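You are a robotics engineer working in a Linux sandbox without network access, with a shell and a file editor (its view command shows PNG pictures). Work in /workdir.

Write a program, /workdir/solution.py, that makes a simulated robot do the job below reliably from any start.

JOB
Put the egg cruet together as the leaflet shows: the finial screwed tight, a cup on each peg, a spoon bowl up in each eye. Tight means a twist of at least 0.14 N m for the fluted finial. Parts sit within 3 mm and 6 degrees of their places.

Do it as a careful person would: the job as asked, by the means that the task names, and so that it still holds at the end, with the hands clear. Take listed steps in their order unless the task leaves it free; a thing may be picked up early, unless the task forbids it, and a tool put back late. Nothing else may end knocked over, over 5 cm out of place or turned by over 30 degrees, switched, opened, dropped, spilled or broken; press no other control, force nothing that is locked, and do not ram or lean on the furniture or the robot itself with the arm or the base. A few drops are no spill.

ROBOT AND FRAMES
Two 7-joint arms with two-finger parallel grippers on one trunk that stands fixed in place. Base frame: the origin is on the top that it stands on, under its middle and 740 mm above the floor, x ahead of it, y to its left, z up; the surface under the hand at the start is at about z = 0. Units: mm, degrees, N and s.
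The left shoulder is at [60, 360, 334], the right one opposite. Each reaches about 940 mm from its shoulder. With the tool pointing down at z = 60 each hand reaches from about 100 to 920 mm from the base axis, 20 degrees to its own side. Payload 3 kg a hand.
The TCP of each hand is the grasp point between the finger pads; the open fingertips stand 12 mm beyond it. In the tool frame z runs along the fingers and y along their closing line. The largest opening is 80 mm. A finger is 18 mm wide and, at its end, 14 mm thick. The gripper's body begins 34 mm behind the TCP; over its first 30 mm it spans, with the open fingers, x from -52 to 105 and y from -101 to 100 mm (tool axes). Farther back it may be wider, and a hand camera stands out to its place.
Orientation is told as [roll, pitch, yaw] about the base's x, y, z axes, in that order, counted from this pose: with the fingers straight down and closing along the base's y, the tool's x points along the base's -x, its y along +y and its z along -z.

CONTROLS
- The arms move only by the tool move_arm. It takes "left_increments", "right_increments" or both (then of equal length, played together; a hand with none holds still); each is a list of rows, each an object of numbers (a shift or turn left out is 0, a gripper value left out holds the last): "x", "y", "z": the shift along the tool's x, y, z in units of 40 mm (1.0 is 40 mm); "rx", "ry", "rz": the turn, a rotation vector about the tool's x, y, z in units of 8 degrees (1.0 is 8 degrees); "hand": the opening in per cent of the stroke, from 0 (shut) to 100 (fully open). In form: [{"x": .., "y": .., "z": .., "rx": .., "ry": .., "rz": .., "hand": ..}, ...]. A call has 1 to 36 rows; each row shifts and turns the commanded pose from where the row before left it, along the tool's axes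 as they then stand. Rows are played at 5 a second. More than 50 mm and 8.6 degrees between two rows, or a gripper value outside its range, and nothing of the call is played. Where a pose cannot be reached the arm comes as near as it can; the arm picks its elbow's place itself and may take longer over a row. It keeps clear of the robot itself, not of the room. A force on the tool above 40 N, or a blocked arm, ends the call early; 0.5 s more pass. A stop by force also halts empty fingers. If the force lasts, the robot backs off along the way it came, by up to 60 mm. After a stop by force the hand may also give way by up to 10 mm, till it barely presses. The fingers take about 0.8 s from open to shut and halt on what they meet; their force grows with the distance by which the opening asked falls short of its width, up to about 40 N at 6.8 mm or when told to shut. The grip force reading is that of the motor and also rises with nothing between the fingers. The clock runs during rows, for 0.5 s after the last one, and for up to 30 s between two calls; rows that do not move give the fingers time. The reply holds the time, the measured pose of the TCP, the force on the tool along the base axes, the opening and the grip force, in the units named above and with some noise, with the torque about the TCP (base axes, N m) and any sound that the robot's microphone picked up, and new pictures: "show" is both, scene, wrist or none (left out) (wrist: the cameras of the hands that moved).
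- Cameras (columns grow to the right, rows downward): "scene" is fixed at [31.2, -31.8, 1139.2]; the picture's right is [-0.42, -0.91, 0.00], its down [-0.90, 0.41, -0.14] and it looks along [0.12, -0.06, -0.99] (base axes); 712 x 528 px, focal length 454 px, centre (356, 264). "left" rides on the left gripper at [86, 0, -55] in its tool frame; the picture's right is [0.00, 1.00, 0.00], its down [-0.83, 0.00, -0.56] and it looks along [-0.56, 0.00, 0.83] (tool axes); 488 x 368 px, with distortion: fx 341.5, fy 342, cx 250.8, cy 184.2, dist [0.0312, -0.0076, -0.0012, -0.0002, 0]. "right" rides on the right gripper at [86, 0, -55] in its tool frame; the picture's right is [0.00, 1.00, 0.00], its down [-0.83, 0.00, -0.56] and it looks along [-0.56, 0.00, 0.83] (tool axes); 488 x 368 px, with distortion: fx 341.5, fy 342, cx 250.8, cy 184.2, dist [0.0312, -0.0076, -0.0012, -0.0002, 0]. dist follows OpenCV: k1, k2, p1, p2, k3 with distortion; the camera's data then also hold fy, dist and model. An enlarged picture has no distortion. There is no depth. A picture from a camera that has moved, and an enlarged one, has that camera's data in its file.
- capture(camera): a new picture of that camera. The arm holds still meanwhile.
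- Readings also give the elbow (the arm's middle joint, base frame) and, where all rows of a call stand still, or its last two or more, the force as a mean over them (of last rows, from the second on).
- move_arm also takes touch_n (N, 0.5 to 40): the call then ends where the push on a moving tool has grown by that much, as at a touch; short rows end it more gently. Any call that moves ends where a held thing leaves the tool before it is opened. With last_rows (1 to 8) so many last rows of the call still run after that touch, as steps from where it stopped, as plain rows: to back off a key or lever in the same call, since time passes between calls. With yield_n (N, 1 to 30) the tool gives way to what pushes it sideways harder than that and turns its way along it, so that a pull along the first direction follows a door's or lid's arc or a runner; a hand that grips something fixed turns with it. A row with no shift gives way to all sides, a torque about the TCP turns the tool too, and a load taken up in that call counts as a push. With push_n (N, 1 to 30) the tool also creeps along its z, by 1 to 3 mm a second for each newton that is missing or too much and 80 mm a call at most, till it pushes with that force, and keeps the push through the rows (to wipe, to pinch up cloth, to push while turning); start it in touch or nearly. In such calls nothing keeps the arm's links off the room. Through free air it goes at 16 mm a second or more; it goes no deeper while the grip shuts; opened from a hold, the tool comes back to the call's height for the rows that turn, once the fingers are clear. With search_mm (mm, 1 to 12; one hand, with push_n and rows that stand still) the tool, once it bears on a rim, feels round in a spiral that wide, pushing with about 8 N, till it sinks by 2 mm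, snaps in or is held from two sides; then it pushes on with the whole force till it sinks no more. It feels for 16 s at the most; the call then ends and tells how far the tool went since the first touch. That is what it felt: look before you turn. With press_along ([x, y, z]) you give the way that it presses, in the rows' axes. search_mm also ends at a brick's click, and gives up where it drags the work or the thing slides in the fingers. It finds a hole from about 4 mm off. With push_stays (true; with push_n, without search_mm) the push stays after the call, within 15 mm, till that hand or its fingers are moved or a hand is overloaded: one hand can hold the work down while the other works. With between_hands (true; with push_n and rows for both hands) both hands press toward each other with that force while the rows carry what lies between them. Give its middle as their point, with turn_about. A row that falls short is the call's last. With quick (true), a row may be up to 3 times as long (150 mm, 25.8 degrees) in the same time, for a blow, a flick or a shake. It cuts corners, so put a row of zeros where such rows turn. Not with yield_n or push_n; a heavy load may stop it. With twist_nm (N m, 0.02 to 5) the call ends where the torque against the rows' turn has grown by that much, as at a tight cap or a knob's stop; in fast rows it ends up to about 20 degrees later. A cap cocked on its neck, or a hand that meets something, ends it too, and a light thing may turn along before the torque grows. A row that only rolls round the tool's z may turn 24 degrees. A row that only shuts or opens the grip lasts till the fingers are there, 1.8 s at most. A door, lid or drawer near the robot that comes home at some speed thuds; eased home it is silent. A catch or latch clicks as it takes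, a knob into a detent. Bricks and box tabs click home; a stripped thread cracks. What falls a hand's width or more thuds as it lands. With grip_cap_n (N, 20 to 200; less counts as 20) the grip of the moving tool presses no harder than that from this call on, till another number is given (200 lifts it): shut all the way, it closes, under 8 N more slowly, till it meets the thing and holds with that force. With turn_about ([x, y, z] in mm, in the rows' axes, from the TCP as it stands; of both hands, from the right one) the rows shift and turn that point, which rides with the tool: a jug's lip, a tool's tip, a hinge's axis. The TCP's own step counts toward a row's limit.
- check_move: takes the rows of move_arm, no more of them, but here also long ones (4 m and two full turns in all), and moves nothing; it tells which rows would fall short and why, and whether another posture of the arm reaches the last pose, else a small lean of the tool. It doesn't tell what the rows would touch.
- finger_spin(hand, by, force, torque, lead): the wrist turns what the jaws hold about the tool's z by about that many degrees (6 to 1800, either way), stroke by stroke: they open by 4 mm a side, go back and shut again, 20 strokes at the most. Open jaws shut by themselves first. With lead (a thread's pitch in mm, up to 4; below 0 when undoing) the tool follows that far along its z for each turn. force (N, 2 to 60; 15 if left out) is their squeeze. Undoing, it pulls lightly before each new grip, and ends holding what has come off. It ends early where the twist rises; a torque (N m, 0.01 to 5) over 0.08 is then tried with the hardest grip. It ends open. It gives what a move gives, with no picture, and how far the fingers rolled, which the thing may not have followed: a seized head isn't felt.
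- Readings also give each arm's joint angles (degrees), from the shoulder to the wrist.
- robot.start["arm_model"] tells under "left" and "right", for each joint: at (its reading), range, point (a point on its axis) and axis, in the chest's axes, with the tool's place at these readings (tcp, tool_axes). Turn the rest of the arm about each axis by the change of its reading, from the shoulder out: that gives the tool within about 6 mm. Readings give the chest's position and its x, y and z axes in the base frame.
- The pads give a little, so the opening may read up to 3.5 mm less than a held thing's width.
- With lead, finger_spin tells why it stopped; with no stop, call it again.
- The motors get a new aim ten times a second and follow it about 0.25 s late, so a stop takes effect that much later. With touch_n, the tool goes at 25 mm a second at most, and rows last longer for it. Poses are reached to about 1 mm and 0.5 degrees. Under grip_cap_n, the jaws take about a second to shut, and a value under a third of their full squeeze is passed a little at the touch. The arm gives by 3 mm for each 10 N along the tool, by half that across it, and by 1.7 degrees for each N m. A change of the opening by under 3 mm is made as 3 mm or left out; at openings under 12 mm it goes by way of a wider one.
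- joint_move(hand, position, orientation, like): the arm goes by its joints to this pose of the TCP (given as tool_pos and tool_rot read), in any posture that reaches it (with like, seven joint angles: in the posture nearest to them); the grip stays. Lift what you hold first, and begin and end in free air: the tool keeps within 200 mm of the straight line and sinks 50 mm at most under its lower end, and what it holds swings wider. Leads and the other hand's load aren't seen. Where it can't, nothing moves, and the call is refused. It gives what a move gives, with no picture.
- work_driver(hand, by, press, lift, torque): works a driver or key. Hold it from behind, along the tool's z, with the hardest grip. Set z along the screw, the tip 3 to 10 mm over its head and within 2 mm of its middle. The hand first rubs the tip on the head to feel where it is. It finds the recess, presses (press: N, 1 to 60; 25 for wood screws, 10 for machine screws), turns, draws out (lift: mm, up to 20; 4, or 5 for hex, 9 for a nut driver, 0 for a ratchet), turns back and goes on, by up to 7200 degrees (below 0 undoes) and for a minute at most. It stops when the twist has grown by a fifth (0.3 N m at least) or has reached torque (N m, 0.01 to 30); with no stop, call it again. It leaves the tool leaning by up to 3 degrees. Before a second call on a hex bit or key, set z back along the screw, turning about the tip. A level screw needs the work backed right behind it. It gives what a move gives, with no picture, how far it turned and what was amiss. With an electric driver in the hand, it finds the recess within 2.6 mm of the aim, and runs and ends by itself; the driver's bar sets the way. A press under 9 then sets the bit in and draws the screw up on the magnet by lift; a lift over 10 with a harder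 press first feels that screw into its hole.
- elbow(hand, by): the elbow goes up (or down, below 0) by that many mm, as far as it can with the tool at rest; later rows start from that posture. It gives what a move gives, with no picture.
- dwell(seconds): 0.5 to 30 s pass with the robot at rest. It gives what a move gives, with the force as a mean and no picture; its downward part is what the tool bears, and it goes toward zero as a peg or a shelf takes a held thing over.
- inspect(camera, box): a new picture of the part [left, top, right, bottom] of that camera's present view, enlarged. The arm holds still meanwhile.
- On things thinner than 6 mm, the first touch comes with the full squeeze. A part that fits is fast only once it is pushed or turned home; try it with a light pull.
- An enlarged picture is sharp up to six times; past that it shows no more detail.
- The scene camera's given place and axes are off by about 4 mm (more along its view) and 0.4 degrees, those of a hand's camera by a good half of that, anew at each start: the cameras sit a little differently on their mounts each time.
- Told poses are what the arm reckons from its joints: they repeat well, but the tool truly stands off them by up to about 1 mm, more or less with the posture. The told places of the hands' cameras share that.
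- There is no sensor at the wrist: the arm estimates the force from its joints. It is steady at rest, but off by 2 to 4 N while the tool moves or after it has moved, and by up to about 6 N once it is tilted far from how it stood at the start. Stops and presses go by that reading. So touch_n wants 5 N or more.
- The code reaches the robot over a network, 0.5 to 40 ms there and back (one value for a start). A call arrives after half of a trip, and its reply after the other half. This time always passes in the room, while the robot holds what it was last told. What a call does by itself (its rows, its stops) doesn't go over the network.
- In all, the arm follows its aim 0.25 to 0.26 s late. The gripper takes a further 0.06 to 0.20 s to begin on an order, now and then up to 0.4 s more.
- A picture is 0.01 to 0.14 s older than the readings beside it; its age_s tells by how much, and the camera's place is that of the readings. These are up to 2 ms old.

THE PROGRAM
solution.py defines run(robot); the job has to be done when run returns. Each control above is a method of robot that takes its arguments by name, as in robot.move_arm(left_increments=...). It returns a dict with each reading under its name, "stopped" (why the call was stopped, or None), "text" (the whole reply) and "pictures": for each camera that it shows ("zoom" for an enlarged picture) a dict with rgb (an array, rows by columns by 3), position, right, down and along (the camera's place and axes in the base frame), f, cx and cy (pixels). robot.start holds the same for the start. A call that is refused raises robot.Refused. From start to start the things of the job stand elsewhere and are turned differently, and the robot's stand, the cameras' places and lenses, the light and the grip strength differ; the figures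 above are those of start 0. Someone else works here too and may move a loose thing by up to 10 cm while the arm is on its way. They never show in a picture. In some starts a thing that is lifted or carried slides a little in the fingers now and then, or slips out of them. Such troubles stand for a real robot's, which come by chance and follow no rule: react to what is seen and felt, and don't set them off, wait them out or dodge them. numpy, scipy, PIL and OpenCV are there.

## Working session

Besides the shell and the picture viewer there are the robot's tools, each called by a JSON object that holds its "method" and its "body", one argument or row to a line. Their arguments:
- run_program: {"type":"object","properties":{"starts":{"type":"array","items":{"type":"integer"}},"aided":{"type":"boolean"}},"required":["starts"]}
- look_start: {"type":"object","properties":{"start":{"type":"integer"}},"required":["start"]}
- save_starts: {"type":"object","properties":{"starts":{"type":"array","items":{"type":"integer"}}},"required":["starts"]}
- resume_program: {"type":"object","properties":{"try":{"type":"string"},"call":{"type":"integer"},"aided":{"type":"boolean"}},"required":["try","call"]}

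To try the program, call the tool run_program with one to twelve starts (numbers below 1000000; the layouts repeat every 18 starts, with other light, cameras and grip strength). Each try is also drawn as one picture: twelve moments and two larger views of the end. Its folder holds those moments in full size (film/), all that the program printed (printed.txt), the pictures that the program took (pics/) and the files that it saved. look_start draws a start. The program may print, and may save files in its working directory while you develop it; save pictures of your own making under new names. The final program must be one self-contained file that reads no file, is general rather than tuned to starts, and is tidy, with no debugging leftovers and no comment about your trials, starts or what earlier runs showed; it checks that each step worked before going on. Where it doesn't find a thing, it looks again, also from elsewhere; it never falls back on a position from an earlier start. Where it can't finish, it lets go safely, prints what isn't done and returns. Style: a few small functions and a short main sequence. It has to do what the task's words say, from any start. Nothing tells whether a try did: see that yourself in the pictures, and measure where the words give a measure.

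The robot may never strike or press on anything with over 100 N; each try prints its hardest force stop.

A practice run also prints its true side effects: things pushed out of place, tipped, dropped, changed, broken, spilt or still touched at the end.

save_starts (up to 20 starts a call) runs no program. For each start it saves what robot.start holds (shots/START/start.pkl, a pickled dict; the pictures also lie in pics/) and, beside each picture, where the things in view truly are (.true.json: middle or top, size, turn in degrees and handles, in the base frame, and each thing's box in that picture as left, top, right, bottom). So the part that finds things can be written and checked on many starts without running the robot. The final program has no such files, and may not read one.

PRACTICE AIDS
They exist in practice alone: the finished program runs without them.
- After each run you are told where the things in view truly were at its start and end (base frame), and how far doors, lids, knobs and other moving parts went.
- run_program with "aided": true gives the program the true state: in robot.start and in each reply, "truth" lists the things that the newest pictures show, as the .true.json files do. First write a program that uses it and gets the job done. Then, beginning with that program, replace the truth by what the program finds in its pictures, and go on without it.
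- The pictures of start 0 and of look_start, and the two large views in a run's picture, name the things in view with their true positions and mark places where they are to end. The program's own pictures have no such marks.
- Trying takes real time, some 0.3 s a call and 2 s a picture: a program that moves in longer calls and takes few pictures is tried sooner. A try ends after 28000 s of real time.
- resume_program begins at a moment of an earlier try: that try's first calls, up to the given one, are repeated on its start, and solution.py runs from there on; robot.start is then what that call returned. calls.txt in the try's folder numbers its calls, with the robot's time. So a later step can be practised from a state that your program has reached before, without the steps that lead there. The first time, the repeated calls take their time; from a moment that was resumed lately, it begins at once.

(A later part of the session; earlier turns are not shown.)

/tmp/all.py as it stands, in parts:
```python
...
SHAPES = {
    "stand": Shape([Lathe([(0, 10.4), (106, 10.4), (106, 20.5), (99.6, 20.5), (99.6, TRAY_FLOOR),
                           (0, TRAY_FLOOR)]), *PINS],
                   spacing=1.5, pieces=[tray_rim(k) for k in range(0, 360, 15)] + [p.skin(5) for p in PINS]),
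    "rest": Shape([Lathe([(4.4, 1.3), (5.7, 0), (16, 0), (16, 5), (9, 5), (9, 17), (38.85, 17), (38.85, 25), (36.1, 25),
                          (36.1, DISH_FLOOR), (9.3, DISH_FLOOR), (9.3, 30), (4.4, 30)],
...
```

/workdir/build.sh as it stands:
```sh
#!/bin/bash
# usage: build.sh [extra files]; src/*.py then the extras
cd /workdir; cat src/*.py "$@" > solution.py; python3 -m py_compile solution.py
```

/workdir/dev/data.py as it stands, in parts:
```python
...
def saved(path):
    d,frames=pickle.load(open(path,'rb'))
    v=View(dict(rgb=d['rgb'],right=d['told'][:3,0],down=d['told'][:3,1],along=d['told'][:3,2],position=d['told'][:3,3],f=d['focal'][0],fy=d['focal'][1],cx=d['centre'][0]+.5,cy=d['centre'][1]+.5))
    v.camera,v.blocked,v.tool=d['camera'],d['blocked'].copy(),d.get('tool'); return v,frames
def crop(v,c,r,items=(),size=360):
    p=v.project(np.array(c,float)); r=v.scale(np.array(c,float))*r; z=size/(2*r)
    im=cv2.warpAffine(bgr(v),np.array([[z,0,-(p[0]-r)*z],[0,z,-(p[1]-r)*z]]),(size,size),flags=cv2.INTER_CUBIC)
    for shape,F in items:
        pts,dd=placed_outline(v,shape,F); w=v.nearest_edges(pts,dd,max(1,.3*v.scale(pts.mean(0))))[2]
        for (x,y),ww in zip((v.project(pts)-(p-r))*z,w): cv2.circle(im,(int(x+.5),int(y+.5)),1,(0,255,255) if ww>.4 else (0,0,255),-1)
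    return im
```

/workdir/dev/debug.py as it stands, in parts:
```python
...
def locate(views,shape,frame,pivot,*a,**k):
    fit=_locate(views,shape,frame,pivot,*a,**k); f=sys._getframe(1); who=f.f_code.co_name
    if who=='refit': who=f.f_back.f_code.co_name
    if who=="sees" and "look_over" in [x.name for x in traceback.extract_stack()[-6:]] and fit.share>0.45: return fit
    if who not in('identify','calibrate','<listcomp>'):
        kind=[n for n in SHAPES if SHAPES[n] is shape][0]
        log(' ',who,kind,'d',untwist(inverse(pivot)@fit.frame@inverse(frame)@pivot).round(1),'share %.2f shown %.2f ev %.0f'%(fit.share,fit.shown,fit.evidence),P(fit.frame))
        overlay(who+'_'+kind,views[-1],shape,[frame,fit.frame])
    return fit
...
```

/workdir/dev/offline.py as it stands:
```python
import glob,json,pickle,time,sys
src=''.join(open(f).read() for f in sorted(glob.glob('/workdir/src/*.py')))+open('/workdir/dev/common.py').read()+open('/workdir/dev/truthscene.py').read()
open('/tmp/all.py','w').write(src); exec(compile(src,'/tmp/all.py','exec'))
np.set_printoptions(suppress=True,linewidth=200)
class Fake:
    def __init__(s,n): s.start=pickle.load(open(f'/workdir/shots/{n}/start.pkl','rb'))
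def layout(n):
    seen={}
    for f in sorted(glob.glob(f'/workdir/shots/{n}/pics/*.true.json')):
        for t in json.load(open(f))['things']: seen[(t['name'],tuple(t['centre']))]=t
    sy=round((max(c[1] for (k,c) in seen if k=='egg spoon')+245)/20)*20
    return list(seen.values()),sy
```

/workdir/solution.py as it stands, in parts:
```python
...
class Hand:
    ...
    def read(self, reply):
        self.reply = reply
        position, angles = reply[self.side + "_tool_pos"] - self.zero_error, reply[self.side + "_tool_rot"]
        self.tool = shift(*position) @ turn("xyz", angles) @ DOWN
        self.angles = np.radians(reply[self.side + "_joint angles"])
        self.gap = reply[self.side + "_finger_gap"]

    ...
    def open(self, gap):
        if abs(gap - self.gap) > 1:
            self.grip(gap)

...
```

{"method": "run_program", "body": {
  "starts": [59,61,62,64,66,67]
}}

```text
start 59: the program crashed; ended at 185 s after 103 calls; force stops 0; side effects: none; picture: runs/032_start59/film.png
truly, at the start (base frame, mm): spoon rest middle [450.0, 140.0, 24.0], turned -90.0 degrees; cream column middle [488.0, 55.0, 29.0], turned -43.0 degrees; spoon carrier middle [429.0, -236.0, 17.0], turned 88.0 degrees; plated egg cup middle [284.0, 187.0, 36.0], turned 31.0 degrees; egg spoon middle [254.0, -265.0, 65.0], turned -90.0 degrees; plated egg cup middle [269.0, 360.0, 36.0], turned -165.0 degrees; egg spoon middle [254.0, -315.0, 65.0], turned -90.0 degrees; plated egg cup middle [549.0, 223.0, 18.0], turned -94.0 degrees; egg spoon middle [254.0, -365.0, 65.0], turned -90.0 degrees; plated egg cup middle [334.0, 292.0, 36.0], turned -176.0 degrees; egg spoon middle [314.0, -266.0, 65.0], turned -90.0 degrees; plated egg cup middle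 [400.0, 280.0, 36.0], turned 34.0 degrees; egg spoon middle [314.0, -315.0, 65.0], turned -90.0 degrees; plated egg cup middle [402.0, 355.0, 36.0], turned -178.0 degrees; egg spoon middle [314.0, -365.0, 65.0], turned -90.0 degrees; fluted finial middle [497.0, -115.0, 22.0], turned 38.0 degrees
truly, at the end (base frame, mm): spoon rest middle [450.0, 140.0, 24.0], turned -90.0 degrees; cream column middle [488.0, 55.0, 29.0], turned -43.0 degrees; spoon carrier middle [429.0, -236.0, 17.0], turned 88.0 degrees; plated egg cup middle [284.0, 187.0, 36.0], turned 31.0 degrees; plated egg cup middle [269.0, 360.0, 36.0], turned -165.0 degrees; plated egg cup middle [549.0, 223.0, 18.0], turned -94.0 degrees; plated egg cup middle [334.0, 292.0, 36.0], turned -176.0 degrees; plated egg cup middle [400.0, 280.0, 36.0], turned 34.0 degrees; plated egg cup middle [402.0, 355.0, 36.0], turned -178.0 degrees; fluted finial middle [497.0, -115.0, 22.0], turned 38.0 degrees; cruet stand middle [355.0, -20.0, 73.0], turned -90.0 degrees; cruet board middle [355.0, -20.0, 22.0], turned -90.0 degrees; cruet leaflet middle [630.0, -20.0, 133.0], turned -90.0 degrees
Traceback (most recent call last):
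  File "solution.py", line 1675, in run
    try: _run(robot)
         ~~~~^^^^^^^
  File "solution.py", line 1601, in run
    persist(cell, *steps[0][1:])
    ~~~~~~~^^^^^^^^^^^^^^^^^^^^^
  File "solution.py", line 1536, in persist
    return step(cell, *arguments)
  File "solution.py", line 1519, in put_in_place
    planned = None if cell.active.held else fetch(cell, kind)
                                            ~~~~~^^^^^^^^^^^^
  File "solution.py", line 1465, in fetch
    if plan := choose_plan(cell, things, goals, bound):
               ~~~~~~~~~~~^^^^^^^^^^^^^^^^^^^^^^^^^^^^
  File "solution.py", line 1646, in g
    t=time.process_time(); r=f(*a,**k); s=fmt(r,*a,**k)
                             ~^^^^^^^^
  File "solution.py", line 1253, in choose_plan
    if cell.approach(best.hand, best.pick, HOVER, gap=best.grip.open):
       ~~~~~~~~~~~~~^^^^^^^^^^^^^^^^^^^^^^^^^^^^^^^^^^^^^^^^^^^^^^^^^
  File "solution.py", line 1646, in g
    t=time.process_time(); r=f(*a,**k); s=fmt(r,*a,**k)
                                          ~~~^^^^^^^^^^
TypeError: <lambda>() got an unexpected keyword argument 'gap'

start 61: the program crashed; ended at 183 s after 93 calls; force stops 0; side effects: none; picture: runs/032_start61/film.png
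truly, at the start (base frame, mm): spoon rest middle [450.0, 40.0, 24.0], turned -90.0 degrees; cream column middle [349.0, 55.0, 29.0], turned 83.0 degrees; spoon carrier middle [476.0, -336.0, 17.0], turned -87.0 degrees; plated egg cup middle [137.0, 74.0, 27.0], turned -62.0 degrees; egg spoon middle [254.0, -365.0, 65.0], turned -90.0 degrees; egg spoon middle [254.0, -415.0, 65.0], turned -90.0 degrees; plated egg cup middle [549.0, 173.0, 18.0], turned -88.0 degrees; egg spoon middle [254.0, -465.0, 65.0], turned -90.0 degrees; plated egg cup middle [319.0, 241.0, 36.0], turned -70.0 degrees; egg spoon middle [314.0, -366.0, 65.0], turned -90.0 degrees; plated egg cup middle [398.0, 155.0, 36.0], turned -13.0 degrees; egg spoon middle [314.0, -415.0, 65.0], turned -90.0 degrees; plated egg cup middle [488.0, 316.0, 19.0], turned -39.0 degrees; egg spoon middle [314.0, -465.0, 65.0], turned -90.0 degrees; fluted finial middle [325.0, -315.0, 22.0], turned 85.0 degrees; cruet leaflet middle [630.0, -120.0, 133.0], turned -90.0 degrees
truly, at the end (base frame, mm): spoon rest middle [450.0, 40.0, 24.0], turned -90.0 degrees; cream column middle [349.0, 55.0, 29.0], turned 83.0 degrees; spoon carrier middle [476.0, -336.0, 17.0], turned -87.0 degrees; plated egg cup middle [137.0, 74.0, 27.0], turned -62.0 degrees; egg spoon middle [254.0, -365.0, 65.0], turned -90.0 degrees; plated egg cup middle [214.0, 13.0, 36.0], turned 179.0 degrees; egg spoon middle [254.0, -415.0, 65.0], turned -90.0 degrees; plated egg cup middle [549.0, 173.0, 18.0], turned -88.0 degrees; egg spoon middle [254.0, -465.0, 65.0], turned -90.0 degrees; plated egg cup middle [319.0, 241.0, 36.0], turned -70.0 degrees; egg spoon middle [314.0, -366.0, 65.0], turned -90.0 degrees; plated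 egg cup middle [398.0, 155.0, 36.0], turned -13.0 degrees; egg spoon middle [314.0, -415.0, 65.0], turned -90.0 degrees; plated egg cup middle [488.0, 316.0, 19.0], turned -39.0 degrees; egg spoon middle [314.0, -465.0, 65.0], turned -90.0 degrees; fluted finial middle [325.0, -315.0, 22.0], turned 85.0 degrees
Traceback (most recent call last):
  File "solution.py", line 1675, in run
    try: _run(robot)
         ~~~~^^^^^^^
  File "solution.py", line 1601, in run
    persist(cell, *steps[0][1:])
    ~~~~~~~^^^^^^^^^^^^^^^^^^^^^
  File "solution.py", line 1536, in persist
    return step(cell, *arguments)
  File "solution.py", line 1519, in put_in_place
    planned = None if cell.active.held else fetch(cell, kind)
                                            ~~~~~^^^^^^^^^^^^
  File "solution.py", line 1465, in fetch
    if plan := choose_plan(cell, things, goals, bound):
               ~~~~~~~~~~~^^^^^^^^^^^^^^^^^^^^^^^^^^^^
  File "solution.py", line 1646, in g
    t=time.process_time(); r=f(*a,**k); s=fmt(r,*a,**k)
                             ~^^^^^^^^
  File "solution.py", line 1253, in choose_plan
    if cell.approach(best.hand, best.pick, HOVER, gap=best.grip.open):
       ~~~~~~~~~~~~~^^^^^^^^^^^^^^^^^^^^^^^^^^^^^^^^^^^^^^^^^^^^^^^^^
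  File "solution.py", line 1646, in g
    t=time.process_time(); r=f(*a,**k); s=fmt(r,*a,**k)
                                          ~~~^^^^^^^^^^
TypeError: <lambda>() got an unexpected keyword argument 'gap'

start 62: the program crashed; ended at 187 s after 98 calls; force stops 0; side effects: none; picture: runs/032_start62/film.png
truly, at the start (base frame, mm): spoon rest middle [450.0, 140.0, 24.0], turned -90.0 degrees; cream column middle [330.0, 148.0, 29.0], turned -144.0 degrees; spoon carrier middle [472.0, -210.0, 17.0], turned 3.0 degrees; black collar middle [257.0, 199.0, 16.0], turned -81.0 degrees; plated egg cup middle [166.0, 136.0, 27.0], turned 26.0 degrees; egg spoon middle [254.0, -265.0, 65.0], turned -90.0 degrees; plated egg cup middle [245.0, 356.0, 36.0], turned -147.0 degrees; egg spoon middle [254.0, -315.0, 65.0], turned -90.0 degrees; plated egg cup middle [354.0, 212.0, 36.0], turned 171.0 degrees; egg spoon middle [254.0, -365.0, 65.0], turned -90.0 degrees; plated egg cup middle [394.0, 354.0, 36.0], turned 174.0 degrees; egg spoon middle [314.0, -266.0, 65.0], turned -90.0 degrees; plated egg cup middle [487.0, 235.0, 36.0], turned 130.0 degrees; egg spoon middle [314.0, -315.0, 65.0], turned -90.0 degrees; plated egg cup middle [536.0, 261.0, 19.0], turned 51.0 degrees; egg spoon middle [314.0, -365.0, 65.0], turned -90.0 degrees
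truly, at the end (base frame, mm): spoon rest middle [450.0, 140.0, 24.0], turned -90.0 degrees; cream column middle [330.0, 148.0, 29.0], turned -144.0 degrees; spoon carrier middle [472.0, -210.0, 17.0], turned 3.0 degrees; black collar middle [257.0, 199.0, 16.0], turned -81.0 degrees; plated egg cup middle [166.0, 136.0, 27.0], turned 26.0 degrees; egg spoon middle [254.0, -265.0, 65.0], turned -90.0 degrees; plated egg cup middle [245.0, 356.0, 36.0], turned -147.0 degrees; egg spoon middle [254.0, -315.0, 65.0], turned -90.0 degrees; plated egg cup middle [354.0, 212.0, 36.0], turned 171.0 degrees; egg spoon middle [254.0, -365.0, 65.0], turned -90.0 degrees; plated egg cup middle [394.0, 354.0, 36.0], turned 174.0 degrees; egg spoon middle [314.0, -266.0, 65.0], turned -90.0 degrees; plated egg cup middle [487.0, 235.0, 36.0], turned 130.0 degrees; egg spoon middle [314.0, -315.0, 65.0], turned -90.0 degrees; plated egg cup middle [536.0, 261.0, 19.0], turned 51.0 degrees; egg spoon middle [314.0, -365.0, 65.0], turned -90.0 degrees
Traceback (most recent call last):
  File "solution.py", line 1675, in run
    try: _run(robot)
         ~~~~^^^^^^^
  File "solution.py", line 1601, in run
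    persist(cell, *steps[0][1:])
    ~~~~~~~^^^^^^^^^^^^^^^^^^^^^
  File "solution.py", line 1536, in persist
    return step(cell, *arguments)
  File "solution.py", line 1519, in put_in_place
    planned = None if cell.active.held else fetch(cell, kind)
                                            ~~~~~^^^^^^^^^^^^
  File "solution.py", line 1465, in fetch
    if plan := choose_plan(cell, things, goals, bound):
               ~~~~~~~~~~~^^^^^^^^^^^^^^^^^^^^^^^^^^^^
  File "solution.py", line 1646, in g
    t=time.process_time(); r=f(*a,**k); s=fmt(r,*a,**k)
                             ~^^^^^^^^
  File "solution.py", line 1253, in choose_plan
    if cell.approach(best.hand, best.pick, HOVER, gap=best.grip.open):
       ~~~~~~~~~~~~~^^^^^^^^^^^^^^^^^^^^^^^^^^^^^^^^^^^^^^^^^^^^^^^^^
  File "solution.py", line 1646, in g
    t=time.process_time(); r=f(*a,**k); s=fmt(r,*a,**k)
                                          ~~~^^^^^^^^^^
TypeError: <lambda>() got an unexpected keyword argument 'gap'

start 64: the program crashed; ended at 206 s after 109 calls; force stops 0; side effects: none; picture: runs/032_start64/film.png
truly, at the start (base frame, mm): spoon rest middle [450.0, 40.0, 24.0], turned -90.0 degrees; cream column middle [378.0, 28.0, 29.0], turned -172.0 degrees; spoon carrier middle [418.0, -302.0, 17.0], turned 13.0 degrees; black collar middle [274.0, 72.0, 16.0], turned 51.0 degrees; egg spoon middle [254.0, -365.0, 65.0], turned -90.0 degrees; plated egg cup middle [215.0, 256.0, 36.0], turned 26.0 degrees; egg spoon middle [254.0, -415.0, 65.0], turned -90.0 degrees; plated egg cup middle [454.0, 163.0, 36.0], turned -167.0 degrees; egg spoon middle [254.0, -465.0, 65.0], turned -90.0 degrees; plated egg cup middle [323.0, 218.0, 36.0], turned 104.0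 degrees; egg spoon middle [314.0, -366.0, 65.0], turned -90.0 degrees; plated egg cup middle [396.0, 233.0, 36.0], turned -84.0 degrees; egg spoon middle [314.0, -415.0, 65.0], turned -90.0 degrees; plated egg cup middle [483.0, 242.0, 36.0], turned -159.0 degrees; egg spoon middle [314.0, -465.0, 65.0], turned -90.0 degrees; fluted finial middle [497.0, -168.0, 22.0], turned -55.0 degrees
truly, at the end (base frame, mm): spoon rest middle [450.0, 40.0, 24.0], turned -90.0 degrees; cream column middle [378.0, 28.0, 29.0], turned -172.0 degrees; spoon carrier middle [418.0, -302.0, 17.0], turned 13.0 degrees; black collar middle [274.0, 72.0, 16.0], turned 51.0 degrees; egg spoon middle [254.0, -365.0, 65.0], turned -90.0 degrees; plated egg cup middle [215.0, 256.0, 36.0], turned 26.0 degrees; egg spoon middle [254.0, -415.0, 65.0], turned -90.0 degrees; plated egg cup middle [454.0, 163.0, 36.0], turned -167.0 degrees; egg spoon middle [254.0, -465.0, 65.0], turned -90.0 degrees; plated egg cup middle [323.0, 218.0, 36.0], turned 104.0 degrees; egg spoon middle [314.0, -366.0, 65.0], turned -90.0 degrees; plated egg cup middle [396.0, 233.0, 36.0], turned -84.0 degrees; egg spoon middle [314.0, -415.0, 65.0], turned -90.0 degrees; plated egg cup middle [483.0, 242.0, 36.0], turned -159.0 degrees; egg spoon middle [314.0, -465.0, 65.0], turned -90.0 degrees; fluted finial middle [497.0, -168.0, 22.0], turned -55.0 degrees
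Traceback (most recent call last):
  File "solution.py", line 1675, in run
    try: _run(robot)
         ~~~~^^^^^^^
  File "solution.py", line 1601, in run
    persist(cell, *steps[0][1:])
    ~~~~~~~^^^^^^^^^^^^^^^^^^^^^
  File "solution.py", line 1536, in persist
    return step(cell, *arguments)
  File "solution.py", line 1519, in put_in_place
    planned = None if cell.active.held else fetch(cell, kind)
                                            ~~~~~^^^^^^^^^^^^
  File "solution.py", line 1465, in fetch
    if plan := choose_plan(cell, things, goals, bound):
               ~~~~~~~~~~~^^^^^^^^^^^^^^^^^^^^^^^^^^^^
  File "solution.py", line 1646, in g
    t=time.process_time(); r=f(*a,**k); s=fmt(r,*a,**k)
                             ~^^^^^^^^
  File "solution.py", line 1253, in choose_plan
    if cell.approach(best.hand, best.pick, HOVER, gap=best.grip.open):
       ~~~~~~~~~~~~~^^^^^^^^^^^^^^^^^^^^^^^^^^^^^^^^^^^^^^^^^^^^^^^^^
  File "solution.py", line 1646, in g
    t=time.process_time(); r=f(*a,**k); s=fmt(r,*a,**k)
                                          ~~~^^^^^^^^^^
TypeError: <lambda>() got an unexpected keyword argument 'gap'

start 66: the program crashed; ended at 200 s after 103 calls; force stops 0; side effects: none; picture: runs/032_start66/film.png
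truly, at the start (base frame, mm): spoon rest middle [450.0, 40.0, 24.0], turned -90.0 degrees; cream column middle [373.0, 87.0, 29.0], turned -164.0 degrees; spoon carrier middle [482.0, -304.0, 17.0], turned 16.0 degrees; plated egg cup middle [257.0, 73.0, 36.0], turned -150.0 degrees; egg spoon middle [254.0, -365.0, 65.0], turned -90.0 degrees; plated egg cup middle [98.0, 77.0, 27.0], turned -82.0 degrees; egg spoon middle [254.0, -415.0, 65.0], turned -90.0 degrees; plated egg cup middle [324.0, 169.0, 36.0], turned 140.0 degrees; egg spoon middle [254.0, -465.0, 65.0], turned -90.0 degrees; plated egg cup middle [379.0, 248.0, 36.0], turned -128.0 degrees; egg spoon middle [314.0, -366.0, 65.0], turned -90.0 degrees; plated egg cup middle [457.0, 146.0, 36.0], turned -5.0 degrees; egg spoon middle [314.0, -415.0, 65.0], turned -90.0 degrees; plated egg cup middle [552.0, 206.0, 19.0], turned 70.0 degrees; egg spoon middle [314.0, -465.0, 65.0], turned -90.0 degrees; fluted finial middle [381.0, -332.0, 22.0], turned -49.0 degrees
truly, at the end (base frame, mm): spoon rest middle [450.0, 40.0, 24.0], turned -90.0 degrees; cream column middle [373.0, 87.0, 29.0], turned -164.0 degrees; spoon carrier middle [482.0, -304.0, 17.0], turned 16.0 degrees; plated egg cup middle [257.0, 73.0, 36.0], turned -150.0 degrees; egg spoon middle [254.0, -365.0, 65.0], turned -90.0 degrees; egg spoon middle [254.0, -415.0, 65.0], turned -90.0 degrees; plated egg cup middle [324.0, 169.0, 36.0], turned 140.0 degrees; egg spoon middle [254.0, -465.0, 65.0], turned -90.0 degrees; plated egg cup middle [379.0, 248.0, 36.0], turned -128.0 degrees; egg spoon middle [314.0, -366.0, 65.0], turned -90.0 degrees; plated egg cup middle [457.0, 146.0, 36.0], turned -5.0 degrees; egg spoon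 middle [314.0, -415.0, 65.0], turned -90.0 degrees; plated egg cup middle [552.0, 206.0, 19.0], turned 70.0 degrees; egg spoon middle [314.0, -465.0, 65.0], turned -90.0 degrees; fluted finial middle [381.0, -332.0, 22.0], turned -49.0 degrees; cruet stand middle [355.0, -120.0, 73.0], turned -90.0 degrees
Traceback (most recent call last):
  File "solution.py", line 1675, in run
    try: _run(robot)
         ~~~~^^^^^^^
  File "solution.py", line 1601, in run
    persist(cell, *steps[0][1:])
    ~~~~~~~^^^^^^^^^^^^^^^^^^^^^
  File "solution.py", line 1536, in persist
    return step(cell, *arguments)
  File "solution.py", line 1519, in put_in_place
    planned = None if cell.active.held else fetch(cell, kind)
                                            ~~~~~^^^^^^^^^^^^
  File "solution.py", line 1465, in fetch
    if plan := choose_plan(cell, things, goals, bound):
               ~~~~~~~~~~~^^^^^^^^^^^^^^^^^^^^^^^^^^^^
  File "solution.py", line 1646, in g
    t=time.process_time(); r=f(*a,**k); s=fmt(r,*a,**k)
                             ~^^^^^^^^
  File "solution.py", line 1253, in choose_plan
    if cell.approach(best.hand, best.pick, HOVER, gap=best.grip.open):
       ~~~~~~~~~~~~~^^^^^^^^^^^^^^^^^^^^^^^^^^^^^^^^^^^^^^^^^^^^^^^^^
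  File "solution.py", line 1646, in g
    t=time.process_time(); r=f(*a,**k); s=fmt(r,*a,**k)
                                          ~~~^^^^^^^^^^
TypeError: <lambda>() got an unexpected keyword argument 'gap'

start 67: the program crashed; ended at 194 s after 104 calls; force stops 0; side effects: none; picture: runs/032_start67/film.png
truly, at the start (base frame, mm): spoon rest middle [450.0, 140.0, 24.0], turned -90.0 degrees; cream column middle [328.0, 162.0, 29.0], turned 162.0 degrees; spoon carrier middle [463.0, -214.0, 17.0], turned 31.0 degrees; black collar middle [286.0, 371.0, 16.0], turned -107.0 degrees; plated egg cup middle [172.0, 95.0, 27.0], turned -56.0 degrees; egg spoon middle [254.0, -265.0, 65.0], turned -90.0 degrees; plated egg cup middle [29.0, 193.0, 27.0], turned 80.0 degrees; egg spoon middle [254.0, -315.0, 65.0], turned -90.0 degrees; plated egg cup middle [333.0, 248.0, 36.0], turned -72.0 degrees; egg spoon middle [254.0, -365.0, 65.0], turned -90.0 degrees; plated egg cup middle [428.0, 379.0, 36.0], turned 168.0 degrees; egg spoon middle [314.0, -266.0, 65.0], turned -90.0 degrees; plated egg cup middle [406.0, 239.0, 36.0], turned -171.0 degrees; egg spoon middle [314.0, -315.0, 65.0], turned -90.0 degrees; plated egg cup middle [576.0, 400.0, 19.0], turned -48.0 degrees; egg spoon middle [314.0, -365.0, 65.0], turned -90.0 degrees
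truly, at the end (base frame, mm): spoon rest middle [450.0, 140.0, 24.0], turned -90.0 degrees; cream column middle [328.0, 162.0, 29.0], turned 162.0 degrees; spoon carrier middle [463.0, -214.0, 17.0], turned 31.0 degrees; black collar middle [286.0, 371.0, 16.0], turned -107.0 degrees; plated egg cup middle [172.0, 95.0, 27.0], turned -56.0 degrees; egg spoon middle [254.0, -265.0, 65.0], turned -90.0 degrees; plated egg cup middle [29.0, 193.0, 27.0], turned 80.0 degrees; egg spoon middle [254.0, -315.0, 65.0], turned -90.0 degrees; plated egg cup middle [333.0, 248.0, 36.0], turned -72.0 degrees; egg spoon middle [254.0, -365.0, 65.0], turned -90.0 degrees; plated egg cup middle [428.0, 379.0, 36.0], turned 168.0 degrees; egg spoon middle [314.0, -266.0, 65.0], turned -90.0 degrees; plated egg cup middle [406.0, 239.0, 36.0], turned -171.0 degrees; egg spoon middle [314.0, -315.0, 65.0], turned -90.0 degrees; plated egg cup middle [576.0, 400.0, 19.0], turned -48.0 degrees; egg spoon middle [314.0, -365.0, 65.0], turned -90.0 degrees
Traceback (most recent call last):
  File "solution.py", line 1675, in run
    try: _run(robot)
         ~~~~^^^^^^^
  File "solution.py", line 1601, in run
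    persist(cell, *steps[0][1:])
    ~~~~~~~^^^^^^^^^^^^^^^^^^^^^
  File "solution.py", line 1536, in persist
    return step(cell, *arguments)
  File "solution.py", line 1519, in put_in_place
    planned = None if cell.active.held else fetch(cell, kind)
                                            ~~~~~^^^^^^^^^^^^
  File "solution.py", line 1465, in fetch
    if plan := choose_plan(cell, things, goals, bound):
               ~~~~~~~~~~~^^^^^^^^^^^^^^^^^^^^^^^^^^^^
  File "solution.py", line 1646, in g
    t=time.process_time(); r=f(*a,**k); s=fmt(r,*a,**k)
                             ~^^^^^^^^
  File "solution.py", line 1253, in choose_plan
    if cell.approach(best.hand, best.pick, HOVER, gap=best.grip.open):
       ~~~~~~~~~~~~~^^^^^^^^^^^^^^^^^^^^^^^^^^^^^^^^^^^^^^^^^^^^^^^^^
  File "solution.py", line 1646, in g
    t=time.process_time(); r=f(*a,**k); s=fmt(r,*a,**k)
                                          ~~~^^^^^^^^^^
TypeError: <lambda>() got an unexpected keyword argument 'gap'
```

```bash
cd /workdir && python3 - <<'EOF'
s=open('dev/debug.py').read()
s=s.replace("t=time.process_time(); r=f(*a,**k); s=fmt(r,*a,**k)\n","t=time.process_time(); r=f(*a,**k)\n        try: s=fmt(r,*a)\n        except Exception as e: s='logfail %r'%e\n")
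s=s.replace("if who=='refit': who=f.f_back.f_code.co_name","if who=='refit': who=f.f_back.f_code.co_name\n    if who=='fit':\n        if a[1][-1]>5: return fit\n        who='sees'")
open('dev/debug.py','w').write(s)
EOF
./build.sh dev/debug.py && python3 -m pyflakes solution.py 2>/dev/null | head; sed -n '/^_locate/,/^_refine/p' dev/debug.py
```

```text
_locate=locate
def locate(views,shape,frame,pivot,*a,**k):
    fit=_locate(views,shape,frame,pivot,*a,**k); f=sys._getframe(1); who=f.f_code.co_name
    if who=='refit': who=f.f_back.f_code.co_name
    if who=='fit':
        if a[1][-1]>5: return fit
        who='sees'
    if who=="sees" and "look_over" in [x.name for x in traceback.extract_stack()[-6:]] and fit.share>0.45: return fit
    if who not in('identify','calibrate','<listcomp>'):
        kind=[n for n in SHAPES if SHAPES[n] is shape][0]
        log(' ',who,kind,'d',untwist(inverse(pivot)@fit.frame@inverse(frame)@pivot).round(1),'share %.2f shown %.2f ev %.0f'%(fit.share,fit.shown,fit.evidence),P(fit.frame))
        overlay(who+'_'+kind,views[-1],shape,[frame,fit.frame])
    return fit
_refine=refine
```

{"method": "run_program", "body": {
  "starts": [59,61]
}}

```text
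start 59: the program ran to its end; ended at 1553 s after 850 calls; force stops 0; side effects: none; picture: runs/033_start59/film.png
truly, at the start (base frame, mm): spoon rest middle [450.0, 140.0, 24.0], turned -90.0 degrees; cream column middle [488.0, 55.0, 29.0], turned -43.0 degrees; spoon carrier middle [429.0, -236.0, 17.0], turned 88.0 degrees; plated egg cup middle [284.0, 187.0, 36.0], turned 31.0 degrees; egg spoon middle [254.0, -265.0, 65.0], turned -90.0 degrees; plated egg cup middle [269.0, 360.0, 36.0], turned -165.0 degrees; egg spoon middle [254.0, -315.0, 65.0], turned -90.0 degrees; plated egg cup middle [549.0, 223.0, 18.0], turned -94.0 degrees; egg spoon middle [254.0, -365.0, 65.0], turned -90.0 degrees; plated egg cup middle [334.0, 292.0, 36.0], turned -176.0 degrees; egg spoon middle [314.0, -266.0, 65.0], turned -90.0 degrees; plated egg cup middle [400.0, 280.0, 36.0], turned 34.0 degrees; egg spoon middle [314.0, -315.0, 65.0], turned -90.0 degrees; plated egg cup middle [402.0, 355.0, 36.0], turned -178.0 degrees; egg spoon middle [314.0, -365.0, 65.0], turned -90.0 degrees; fluted finial middle [497.0, -115.0, 22.0], turned 38.0 degrees
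truly, at the end (base frame, mm): spoon rest middle [354.0, -20.0, 40.0], turned -60.0 degrees; cream column middle [355.0, -19.0, 75.0], turned -104.0 degrees; spoon carrier middle [355.0, -20.0, 103.0], turned 29.0 degrees; plated egg cup middle [356.0, 57.0, 52.0], turned 46.0 degrees; egg spoon middle [370.0, -46.0, 101.0], turned 30.0 degrees; plated egg cup middle [290.0, 18.0, 52.0], turned -30.0 degrees; egg spoon middle [326.0, -19.0, 101.0], turned -90.0 degrees; plated egg cup middle [289.0, -58.0, 52.0], turned -75.0 degrees; egg spoon middle [339.0, -46.0, 101.0], turned -31.0 degrees; plated egg cup middle [421.0, 17.0, 52.0], turned -177.0 degrees; egg spoon middle [370.0, 6.0, 101.0], turned 150.0 degrees; plated egg cup middle [355.0, -96.0, 52.0], turned -11.0 degrees; egg spoon middle [385.0, -21.0, 101.0], turned 90.0 degrees; plated egg cup middle [420.0, -58.0, 52.0], turned 123.0 degrees; egg spoon middle [340.0, 6.0, 101.0], turned -151.0 degrees; fluted finial middle [355.0, -20.0, 146.0], turned 26.0 degrees

start 61: the program ran to its end; ended at 1599 s after 844 calls; force stops 0; side effects: none; picture: runs/033_start61/film.png
truly, at the start (base frame, mm): spoon rest middle [450.0, 40.0, 24.0], turned -90.0 degrees; cream column middle [349.0, 55.0, 29.0], turned 83.0 degrees; spoon carrier middle [476.0, -336.0, 17.0], turned -87.0 degrees; plated egg cup middle [137.0, 74.0, 27.0], turned -62.0 degrees; egg spoon middle [254.0, -365.0, 65.0], turned -90.0 degrees; egg spoon middle [254.0, -415.0, 65.0], turned -90.0 degrees; plated egg cup middle [549.0, 173.0, 18.0], turned -88.0 degrees; egg spoon middle [254.0, -465.0, 65.0], turned -90.0 degrees; plated egg cup middle [319.0, 241.0, 36.0], turned -70.0 degrees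; egg spoon middle [314.0, -366.0, 65.0], turned -90.0 degrees; plated egg cup middle [398.0, 155.0, 36.0], turned -13.0 degrees; egg spoon middle [314.0, -415.0, 65.0], turned -90.0 degrees; plated egg cup middle [488.0, 316.0, 19.0], turned -39.0 degrees; egg spoon middle [314.0, -465.0, 65.0], turned -90.0 degrees; fluted finial middle [325.0, -315.0, 22.0], turned 85.0 degrees; cruet leaflet middle [630.0, -120.0, 133.0], turned -90.0 degrees
truly, at the end (base frame, mm): spoon rest middle [355.0, -119.0, 40.0], turned -59.0 degrees; cream column middle [354.0, -120.0, 75.0], turned 72.0 degrees; spoon carrier middle [356.0, -120.0, 103.0], turned 28.0 degrees; plated egg cup middle [290.0, -82.0, 52.0], turned 44.0 degrees; egg spoon middle [370.0, -146.0, 101.0], turned 30.0 degrees; plated egg cup middle [355.0, -195.0, 52.0], turned -73.0 degrees; egg spoon middle [327.0, -119.0, 101.0], turned -90.0 degrees; plated egg cup middle [289.0, -158.0, 52.0], turned 1.0 degrees; egg spoon middle [340.0, -146.0, 101.0], turned -30.0 degrees; plated egg cup middle [420.0, -157.0, 52.0], turned -85.0 degrees; egg spoon middle [372.0, -94.0, 101.0], turned 151.0 degrees; plated egg cup middle [420.0, -82.0, 52.0], turned -43.0 degrees; egg spoon middle [385.0, -121.0, 101.0], turned 90.0 degrees; plated egg cup middle [354.0, -44.0, 52.0], turned 78.0 degrees; egg spoon middle [342.0, -93.0, 101.0], turned -150.0 degrees; fluted finial middle [355.0, -120.0, 146.0], turned 19.0 degrees
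Trying anew: the cup is not where it was seen
```

```bash
cd /workdir; grep -B8 -A8 '!!' runs/033_start61/log.txt | cut -c1-190; grep -h way_to_socket runs/033_start*/log.txt | grep -v " d " | sed 's/ cpu.*//; s/.*way_to_socket//' | tr '\n' ' '; tail -1 runs/033_start61/log.txt; grep -h choose_plan runs/033_start59/log.txt | cut -c1-150 | head -14
```

```text
[472 970s] take gap 41.9 cpu 0
[477 978s]   usual d [-0.3 -0.1  0.5  0.   0.7 -0. ] share 0.75 ev 66
[477 978s]   see_held cup d [-0.8 -0.2  1.  -0.2  0.6 -0.2] share 0.79 shown 0.52 ev 73 (290.7 -83.9 56.4) ln 0.9
[481 984s] lower True dz -0.9 cpu 0
[485 989s]   seen_in_seat cup d [ 0.3  0.3 -0.5  0.1  0.6  0. ] share 0.87 shown 1.00 ev 169 (289.7 -82.6 25.0) ln 0.6
[497 1013s] choose_plan cup [ 457. -459.   36.] right cost 0.8 | (459 -459 59) yaw 0 tilt 44 -> (356 -196 76) yaw -59 tilt 44 cpu 2
[499 1014s]   sees cup d [-2.9  7.6 -0.  -0.  -0.  -0. ] share 0.06 shown 1.00 ev -94 (454.3 -451.8 8.7) ln 0.3
[499 1014s] drop [('cup', [457.0, -459.0, 36.0])] cpu 0
[499 1014s] !! Trying anew: the cup is not where it was seen
[505 1020s] identify [ 430. -408.] -> ('cup', [442.0, -410.4, 36.0], 0) cpu 2
[524 1066s] choose_plan cup [ 442. -410.   36.] left cost 0.7 | (441 -409 60) yaw 119 tilt 30 -> (356 -196 77) yaw -59 tilt 29 cpu 2
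[526 1067s]   sees cup d [ 1.9 -0.5  0.  -0.  -0.  -0. ] share 0.83 shown 1.00 ev 176 (443.9 -410.9 9.1) ln 0.0
[534 1079s] take gap 42.8 cpu 0
[539 1088s]   usual d [ 0.2 -0.   0.5 -0.1 -0.4 -0. ] share 0.61 ev 69
[539 1088s]   see_held cup d [-2.4  0.   3.3 -0.5 -0.2 -0.3] share 0.62 shown 0.67 ev 76 (357.0 -194.7 52.6) ln 0.7
[543 1094s] lower True dz -0.4 cpu 0
[547 1099s]   seen_in_seat cup d [ 0.5 -0.  -0.3 -0.1  0.3  0. ] share 0.72 shown 1.00 ev 148 (355.7 -195.4 25.2) ln 0.3
 [ 1.11 -0.48]  [0.93 1.18]  [0.08 0.91]  [-0.82 -0.95]  [-0.66 -0.82]  [0.92 0.37]  [0.78 0.68]  [0.93 0.72]  [0.47 0.25]  [1.   0.04]  [-0.7   1.69]  [-0.34  0.61]  [ 0.61 -1.14]  [-0.39  1.04]  [0.06 0.08]  [-0.02  0.33]  [2.94 1.43]  [-2.12 -1.22]  [1.02 0.93]  [-1.61 -0.81]  [1.87 1.07]  [-1.81 -0.89]  [3.28 1.66]  [1.27 0.7 ]  [-1.37 -0.75]  [-0.87  0.14]  [1.91 0.89]  [-1.35 -0.85]  [1.21 0.47]  [2.72 1.26]  [0.55 1.32]  [ 0.53 -0.46]  [-1.98  0.33]  [ 1.16 -0.03]  [ 0.33 -0.56]  [0.03 0.06]  [-0.58 -0.06]  [-0.42 -0.1 ]  [0.05 0.01]  [ 1.97 -0.99]  [-0.65 -0.  ]  [-0.57 -0.1 ]  [-0.95  0.55]  [-0.11 -1.93]  [-0.25 -1.9 ]  [0.46 1.95]  [-0.24 -2.02]  [1.57 1.1 ]  [-0.65  0.79]  [-0.07 -0.33]  [0.11 1.4 ]  [-0.28  0.55]  [-0.18  0.59]  [-0.27  0.79]  [-0.5   0.28]  [-1.   -1.36]  [-0.36  0.5 ]  [-0.09  0.44]  [-1.48  1.49]  [ 0.53 -0.27]  [-0.63  0.39]  [-1.89  0.63]  [0.7  0.89]  [-0.07 -0.14]  [-0.33  0.01] [844 1599s] END real 2056 cpu 213
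[102 182s] choose_plan rest [450. 139.  24.] left cost 3.3 | (450 137 45) yaw -90 tilt 51 -> (355 -22 61) yaw -59 tilt 52 cpu 1
[142 242s] choose_plan column [488.  54.  29.] right cost 1.7 | (486 56 32) yaw 134 tilt 51 -> (355 -17 79) yaw 75 tilt 52 cpu 1
[173 286s] choose_plan carrier [ 430. -236.   17.] right cost 0.6 | (429 -234 25) yaw 87 tilt 45 -> (356 -19 111) yaw 30 tilt 45 cpu 0
[206 346s] choose_plan collar [155. 237.   7.] left cost 4.4 | (154 234 16) yaw -105 tilt 45 -> (355 -21 127) yaw -59 tilt 45 cpu 2
[235 389s] choose_plan none cpu 1
[246 424s] choose_plan finial [ 499. -118.   22.] right cost 0.5 | (498 -116 29) yaw 149 tilt 29 -> (432 161 28) yaw -30 tilt 0 cpu 2
[280 481s] choose_plan finial [439. 158.  21.] right cost 0.1 | (440 159 28) yaw -120 tilt -28 -> (358 -13 155) yaw 60 tilt 59 cpu 0
[349 728s] choose_plan cup [400. 280.  36.] left cost 0.1 | (402 279 60) yaw -15 tilt 44 -> (356 -96 76) yaw -59 tilt 45 cpu 1
[382 775s] choose_plan cup [402. 354.  36.] left cost 0.1 | (403 354 60) yaw 15 tilt 44 -> (421 -58 76) yaw -44 tilt 45 cpu 1
[415 821s] choose_plan cup [334. 292.  36.] left cost 0.1 | (336 291 60) yaw 0 tilt 45 -> (421 17 76) yaw 0 tilt 45 cpu 1
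[451 876s] choose_plan cup [284. 186.  36.] right cost 0.2 | (285 187 60) yaw 44 tilt 45 -> (355 56 76) yaw 60 tilt 45 cpu 1
[482 927s] choose_plan cup [269. 360.  36.] right cost 0.5 | (271 359 60) yaw -15 tilt 44 -> (288 19 76) yaw 120 tilt 45 cpu 1
[509 965s] choose_plan none cpu 0
[520 1021s] choose_plan cup [548. 222.  19.] left cost 0.4 | (546 226 37) yaw 86 tilt 14 -> (422 317 45) yaw -30 tilt 29 cpu 2
```

View /workdir/runs/033_start61/film.png

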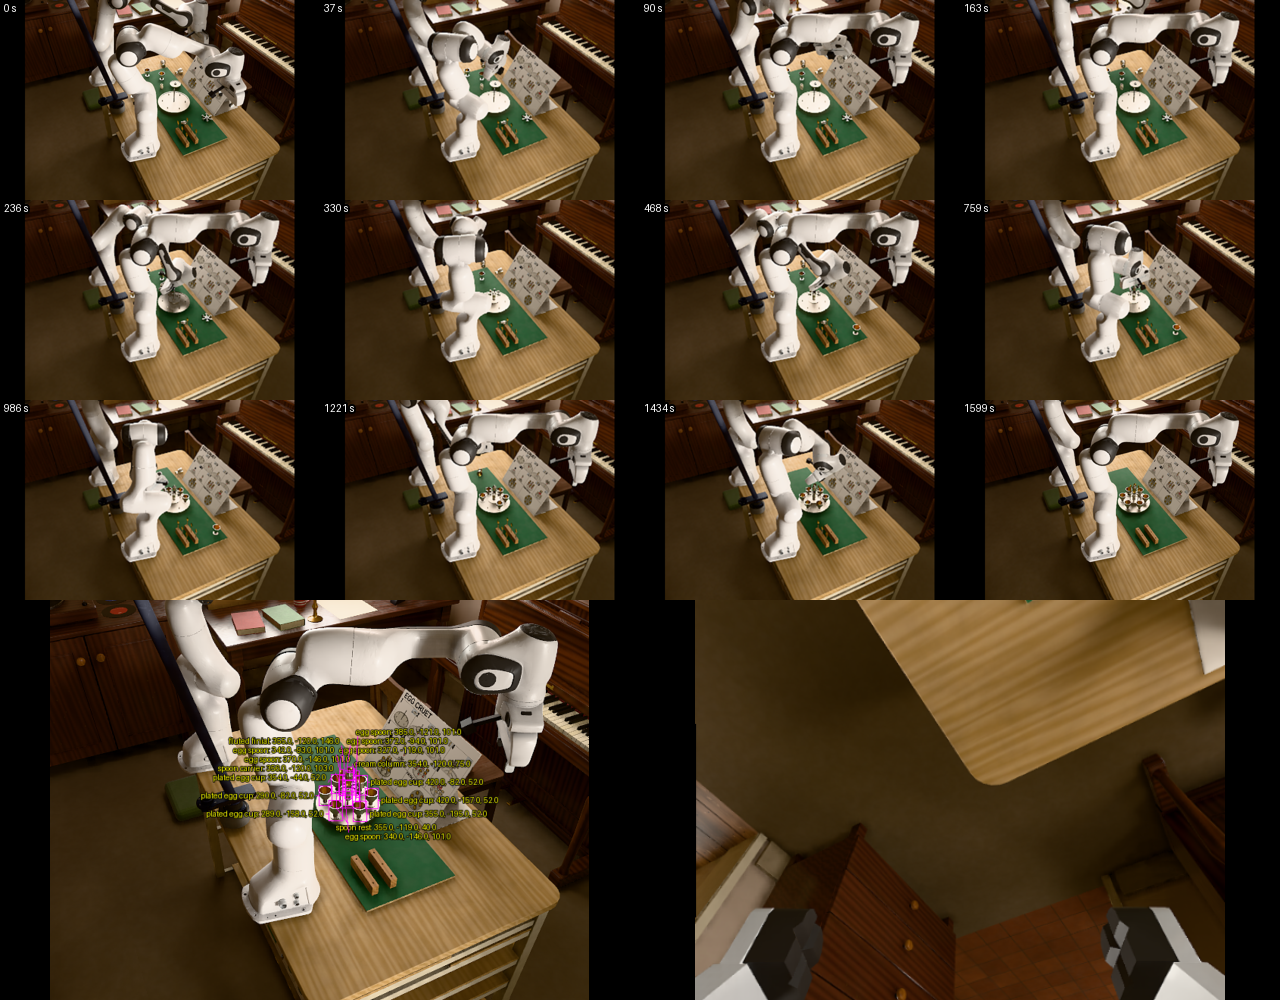

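```bash
cd /workdir && grep -n "way_to_socket \[2.94" runs/033_start59/log.txt; n=$(grep -n "way_to_socket \[2.94" runs/033_start59/log.txt | cut -d: -f1); sed -n "$((n-8)),$((n+26))p" runs/033_start59/log.txt | cut -c1-150
```

```text
210:[730 1370s] way_to_socket [2.94 1.43] cpu 1
[711 1342s] choose_plan spoon [ 254. -265.   64.] left cost 0.9 | (255 -264 113) yaw 90 tilt 14 -> (368 -45 178) yaw -150 tilt 14 cpu 1
[713 1344s]   sees bowl d [ 0.4 -0.2  0.   0.2 -1.6  0.1] share 0.80 shown 1.00 ev 27 (255.4 -265.5 9.0) ln 1.6
[721 1357s] take gap 3.2 cpu 0
[726 1366s]   usual d [-0.  -0.1  0.  -0.4 -0.2 -0.1] share 0.61 ev 21
[726 1366s]   see_held spoon d [-0.7 -0.7  0.6 -0.8 -0.1 -0.2] share 0.77 shown 0.56 ev 34 (368.8 -48.1 127.0) ln 1.2
[730 1370s]   usual d [ 0.  -0.   0.1 -0.  -0.5 -0. ] share 0.67 ev 25
[730 1370s]   see_held spoon d [-0.3 -0.   1.1 -0.  -0.8 -0.1] share 0.64 shown 0.55 ev 23 (367.7 -47.7 116.3) ln 1.1
[730 1370s]   way_to_socket eye d [ 1.3  0.2 -0.  -0.  -0.   0. ] share 0.49 shown 0.89 ev 14 (371.1 -46.0 95.5) ln 0.0
[730 1370s] way_to_socket [2.94 1.43] cpu 1
[732 1373s]   usual d [-0.1  0.  -0.  -0.   1.2  0. ] share 0.57 ev 18
[732 1373s]   see_held spoon d [-1.2  0.1  0.6  0.1  2.2  0. ] share 0.60 shown 0.57 ev 21 (374.1 -44.1 116.3) ln 1.8
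[732 1373s]   way_to_socket eye d [ 1.4  0.2 -0.   0.   0.   0. ] share 0.51 shown 0.67 ev 11 (371.2 -45.9 95.5) ln 0.0
[732 1373s] way_to_socket [-2.12 -1.22] cpu 1
[734 1376s]   usual d [-0.  -0.   0.   0.  -0.2 -0. ] share 0.60 ev 20
[734 1376s]   see_held spoon d [-0.7  0.1  1.   0.  -0.2  0.2] share 0.59 shown 0.57 ev 19 (369.8 -46.9 116.0) ln 0.5
[734 1376s]   way_to_socket eye d [ 1.4  0.3 -0.  -0.  -0.   0. ] share 0.49 shown 0.83 ev 13 (371.2 -45.8 95.5) ln 0.0
[734 1376s] way_to_socket [1.02 0.93] cpu 1
[736 1378s]   usual d [-0.1  0.  -0.   0.   1.2  0. ] share 0.56 ev 17
[736 1378s]   see_held spoon d [-0.8  0.1  0.5  0.1  1.5 -0.1] share 0.57 shown 0.56 ev 18 (372.6 -45.0 116.2) ln 1.2
[736 1378s]   way_to_socket eye d [ 1.4  0.4 -0.  -0.  -0.   0. ] share 0.48 shown 0.74 ev 10 (371.2 -45.8 95.5) ln 0.0
[736 1378s] way_to_socket [-1.61 -0.81] cpu 1
[738 1381s]   usual d [-0.  -0.   0.  -0.  -0.3 -0. ] share 0.62 ev 22
[738 1381s]   see_held spoon d [-0.2 -0.   0.9  0.1 -0.5 -0.5] share 0.60 shown 0.56 ev 20 (368.8 -47.1 116.2) ln 0.9
[738 1381s]   way_to_socket eye d [ 1.2  0.2  0.   0.  -0.  -0. ] share 0.55 shown 0.85 ev 19 (370.9 -45.9 95.5) ln 0.0
[738 1381s] way_to_socket [1.87 1.07] cpu 1
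[740 1384s]   usual d [-0.1  0.  -0.   0.   1.2  0. ] share 0.57 ev 18
[740 1384s]   see_held spoon d [-1.4  0.1  0.6  0.1  2.4  0.1] share 0.58 shown 0.58 ev 20 (373.8 -44.3 116.2) ln 2.1
[740 1384s]   way_to_socket eye d [ 1.2  0.2 -0.  -0.  -0.  -0. ] share 0.43 shown 0.69 ev 6 (371.0 -46.0 95.5) ln 0.0
[740 1384s] way_to_socket [-1.81 -0.89] cpu 1
[743 1389s]   usual d [-0.1 -0.   0.  -0.  -1.4 -0. ] share 0.65 ev 23
[743 1389s]   see_held spoon d [-0.8 -0.1  0.5 -0.1 -1.3  0.1] share 0.64 shown 0.53 ev 22 (367.4 -48.0 98.0) ln 1.6
[743 1389s]   way_to_socket eye d [ 1.4  0.2 -0.   0.   0.  -0. ] share 0.44 shown 0.71 ev 7 (371.2 -45.9 95.5) ln 0.0
[743 1389s] way_to_socket [3.28 1.66] cpu 1
[749 1395s]   usual d [-0.1 -0.   0.  -0.  -0.   0. ] share 0.71 ev 29
[749 1395s]   see_held spoon d [-0.7 -0.   0.5 -0.1  0.1  0. ] share 0.71 shown 0.54 ev 28 (368.9 -47.0 126.0) ln 0.3
```

```bash
cd /workdir && cat > /tmp/t31.py <<'EOF'
exec(open('/workdir/dev/data.py').read())
ims=[]
for n in (726,730,732,734,736,738,743,749):
    v,fr=saved('/workdir/runs/033_start59/o%d_see_held_spoon.pkl'%n)
    ims.append(crop(v,fr[0][:3,3],14,[(SHAPES['spoon'],fr[0])],300))
cv2.imwrite('/workdir/v/m.png',np.vstack([np.hstack(ims[:4]),np.hstack(ims[4:])]))
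EOF
rm -f v/m.png; python3 /tmp/t31.py
```

```text
(no output)
```

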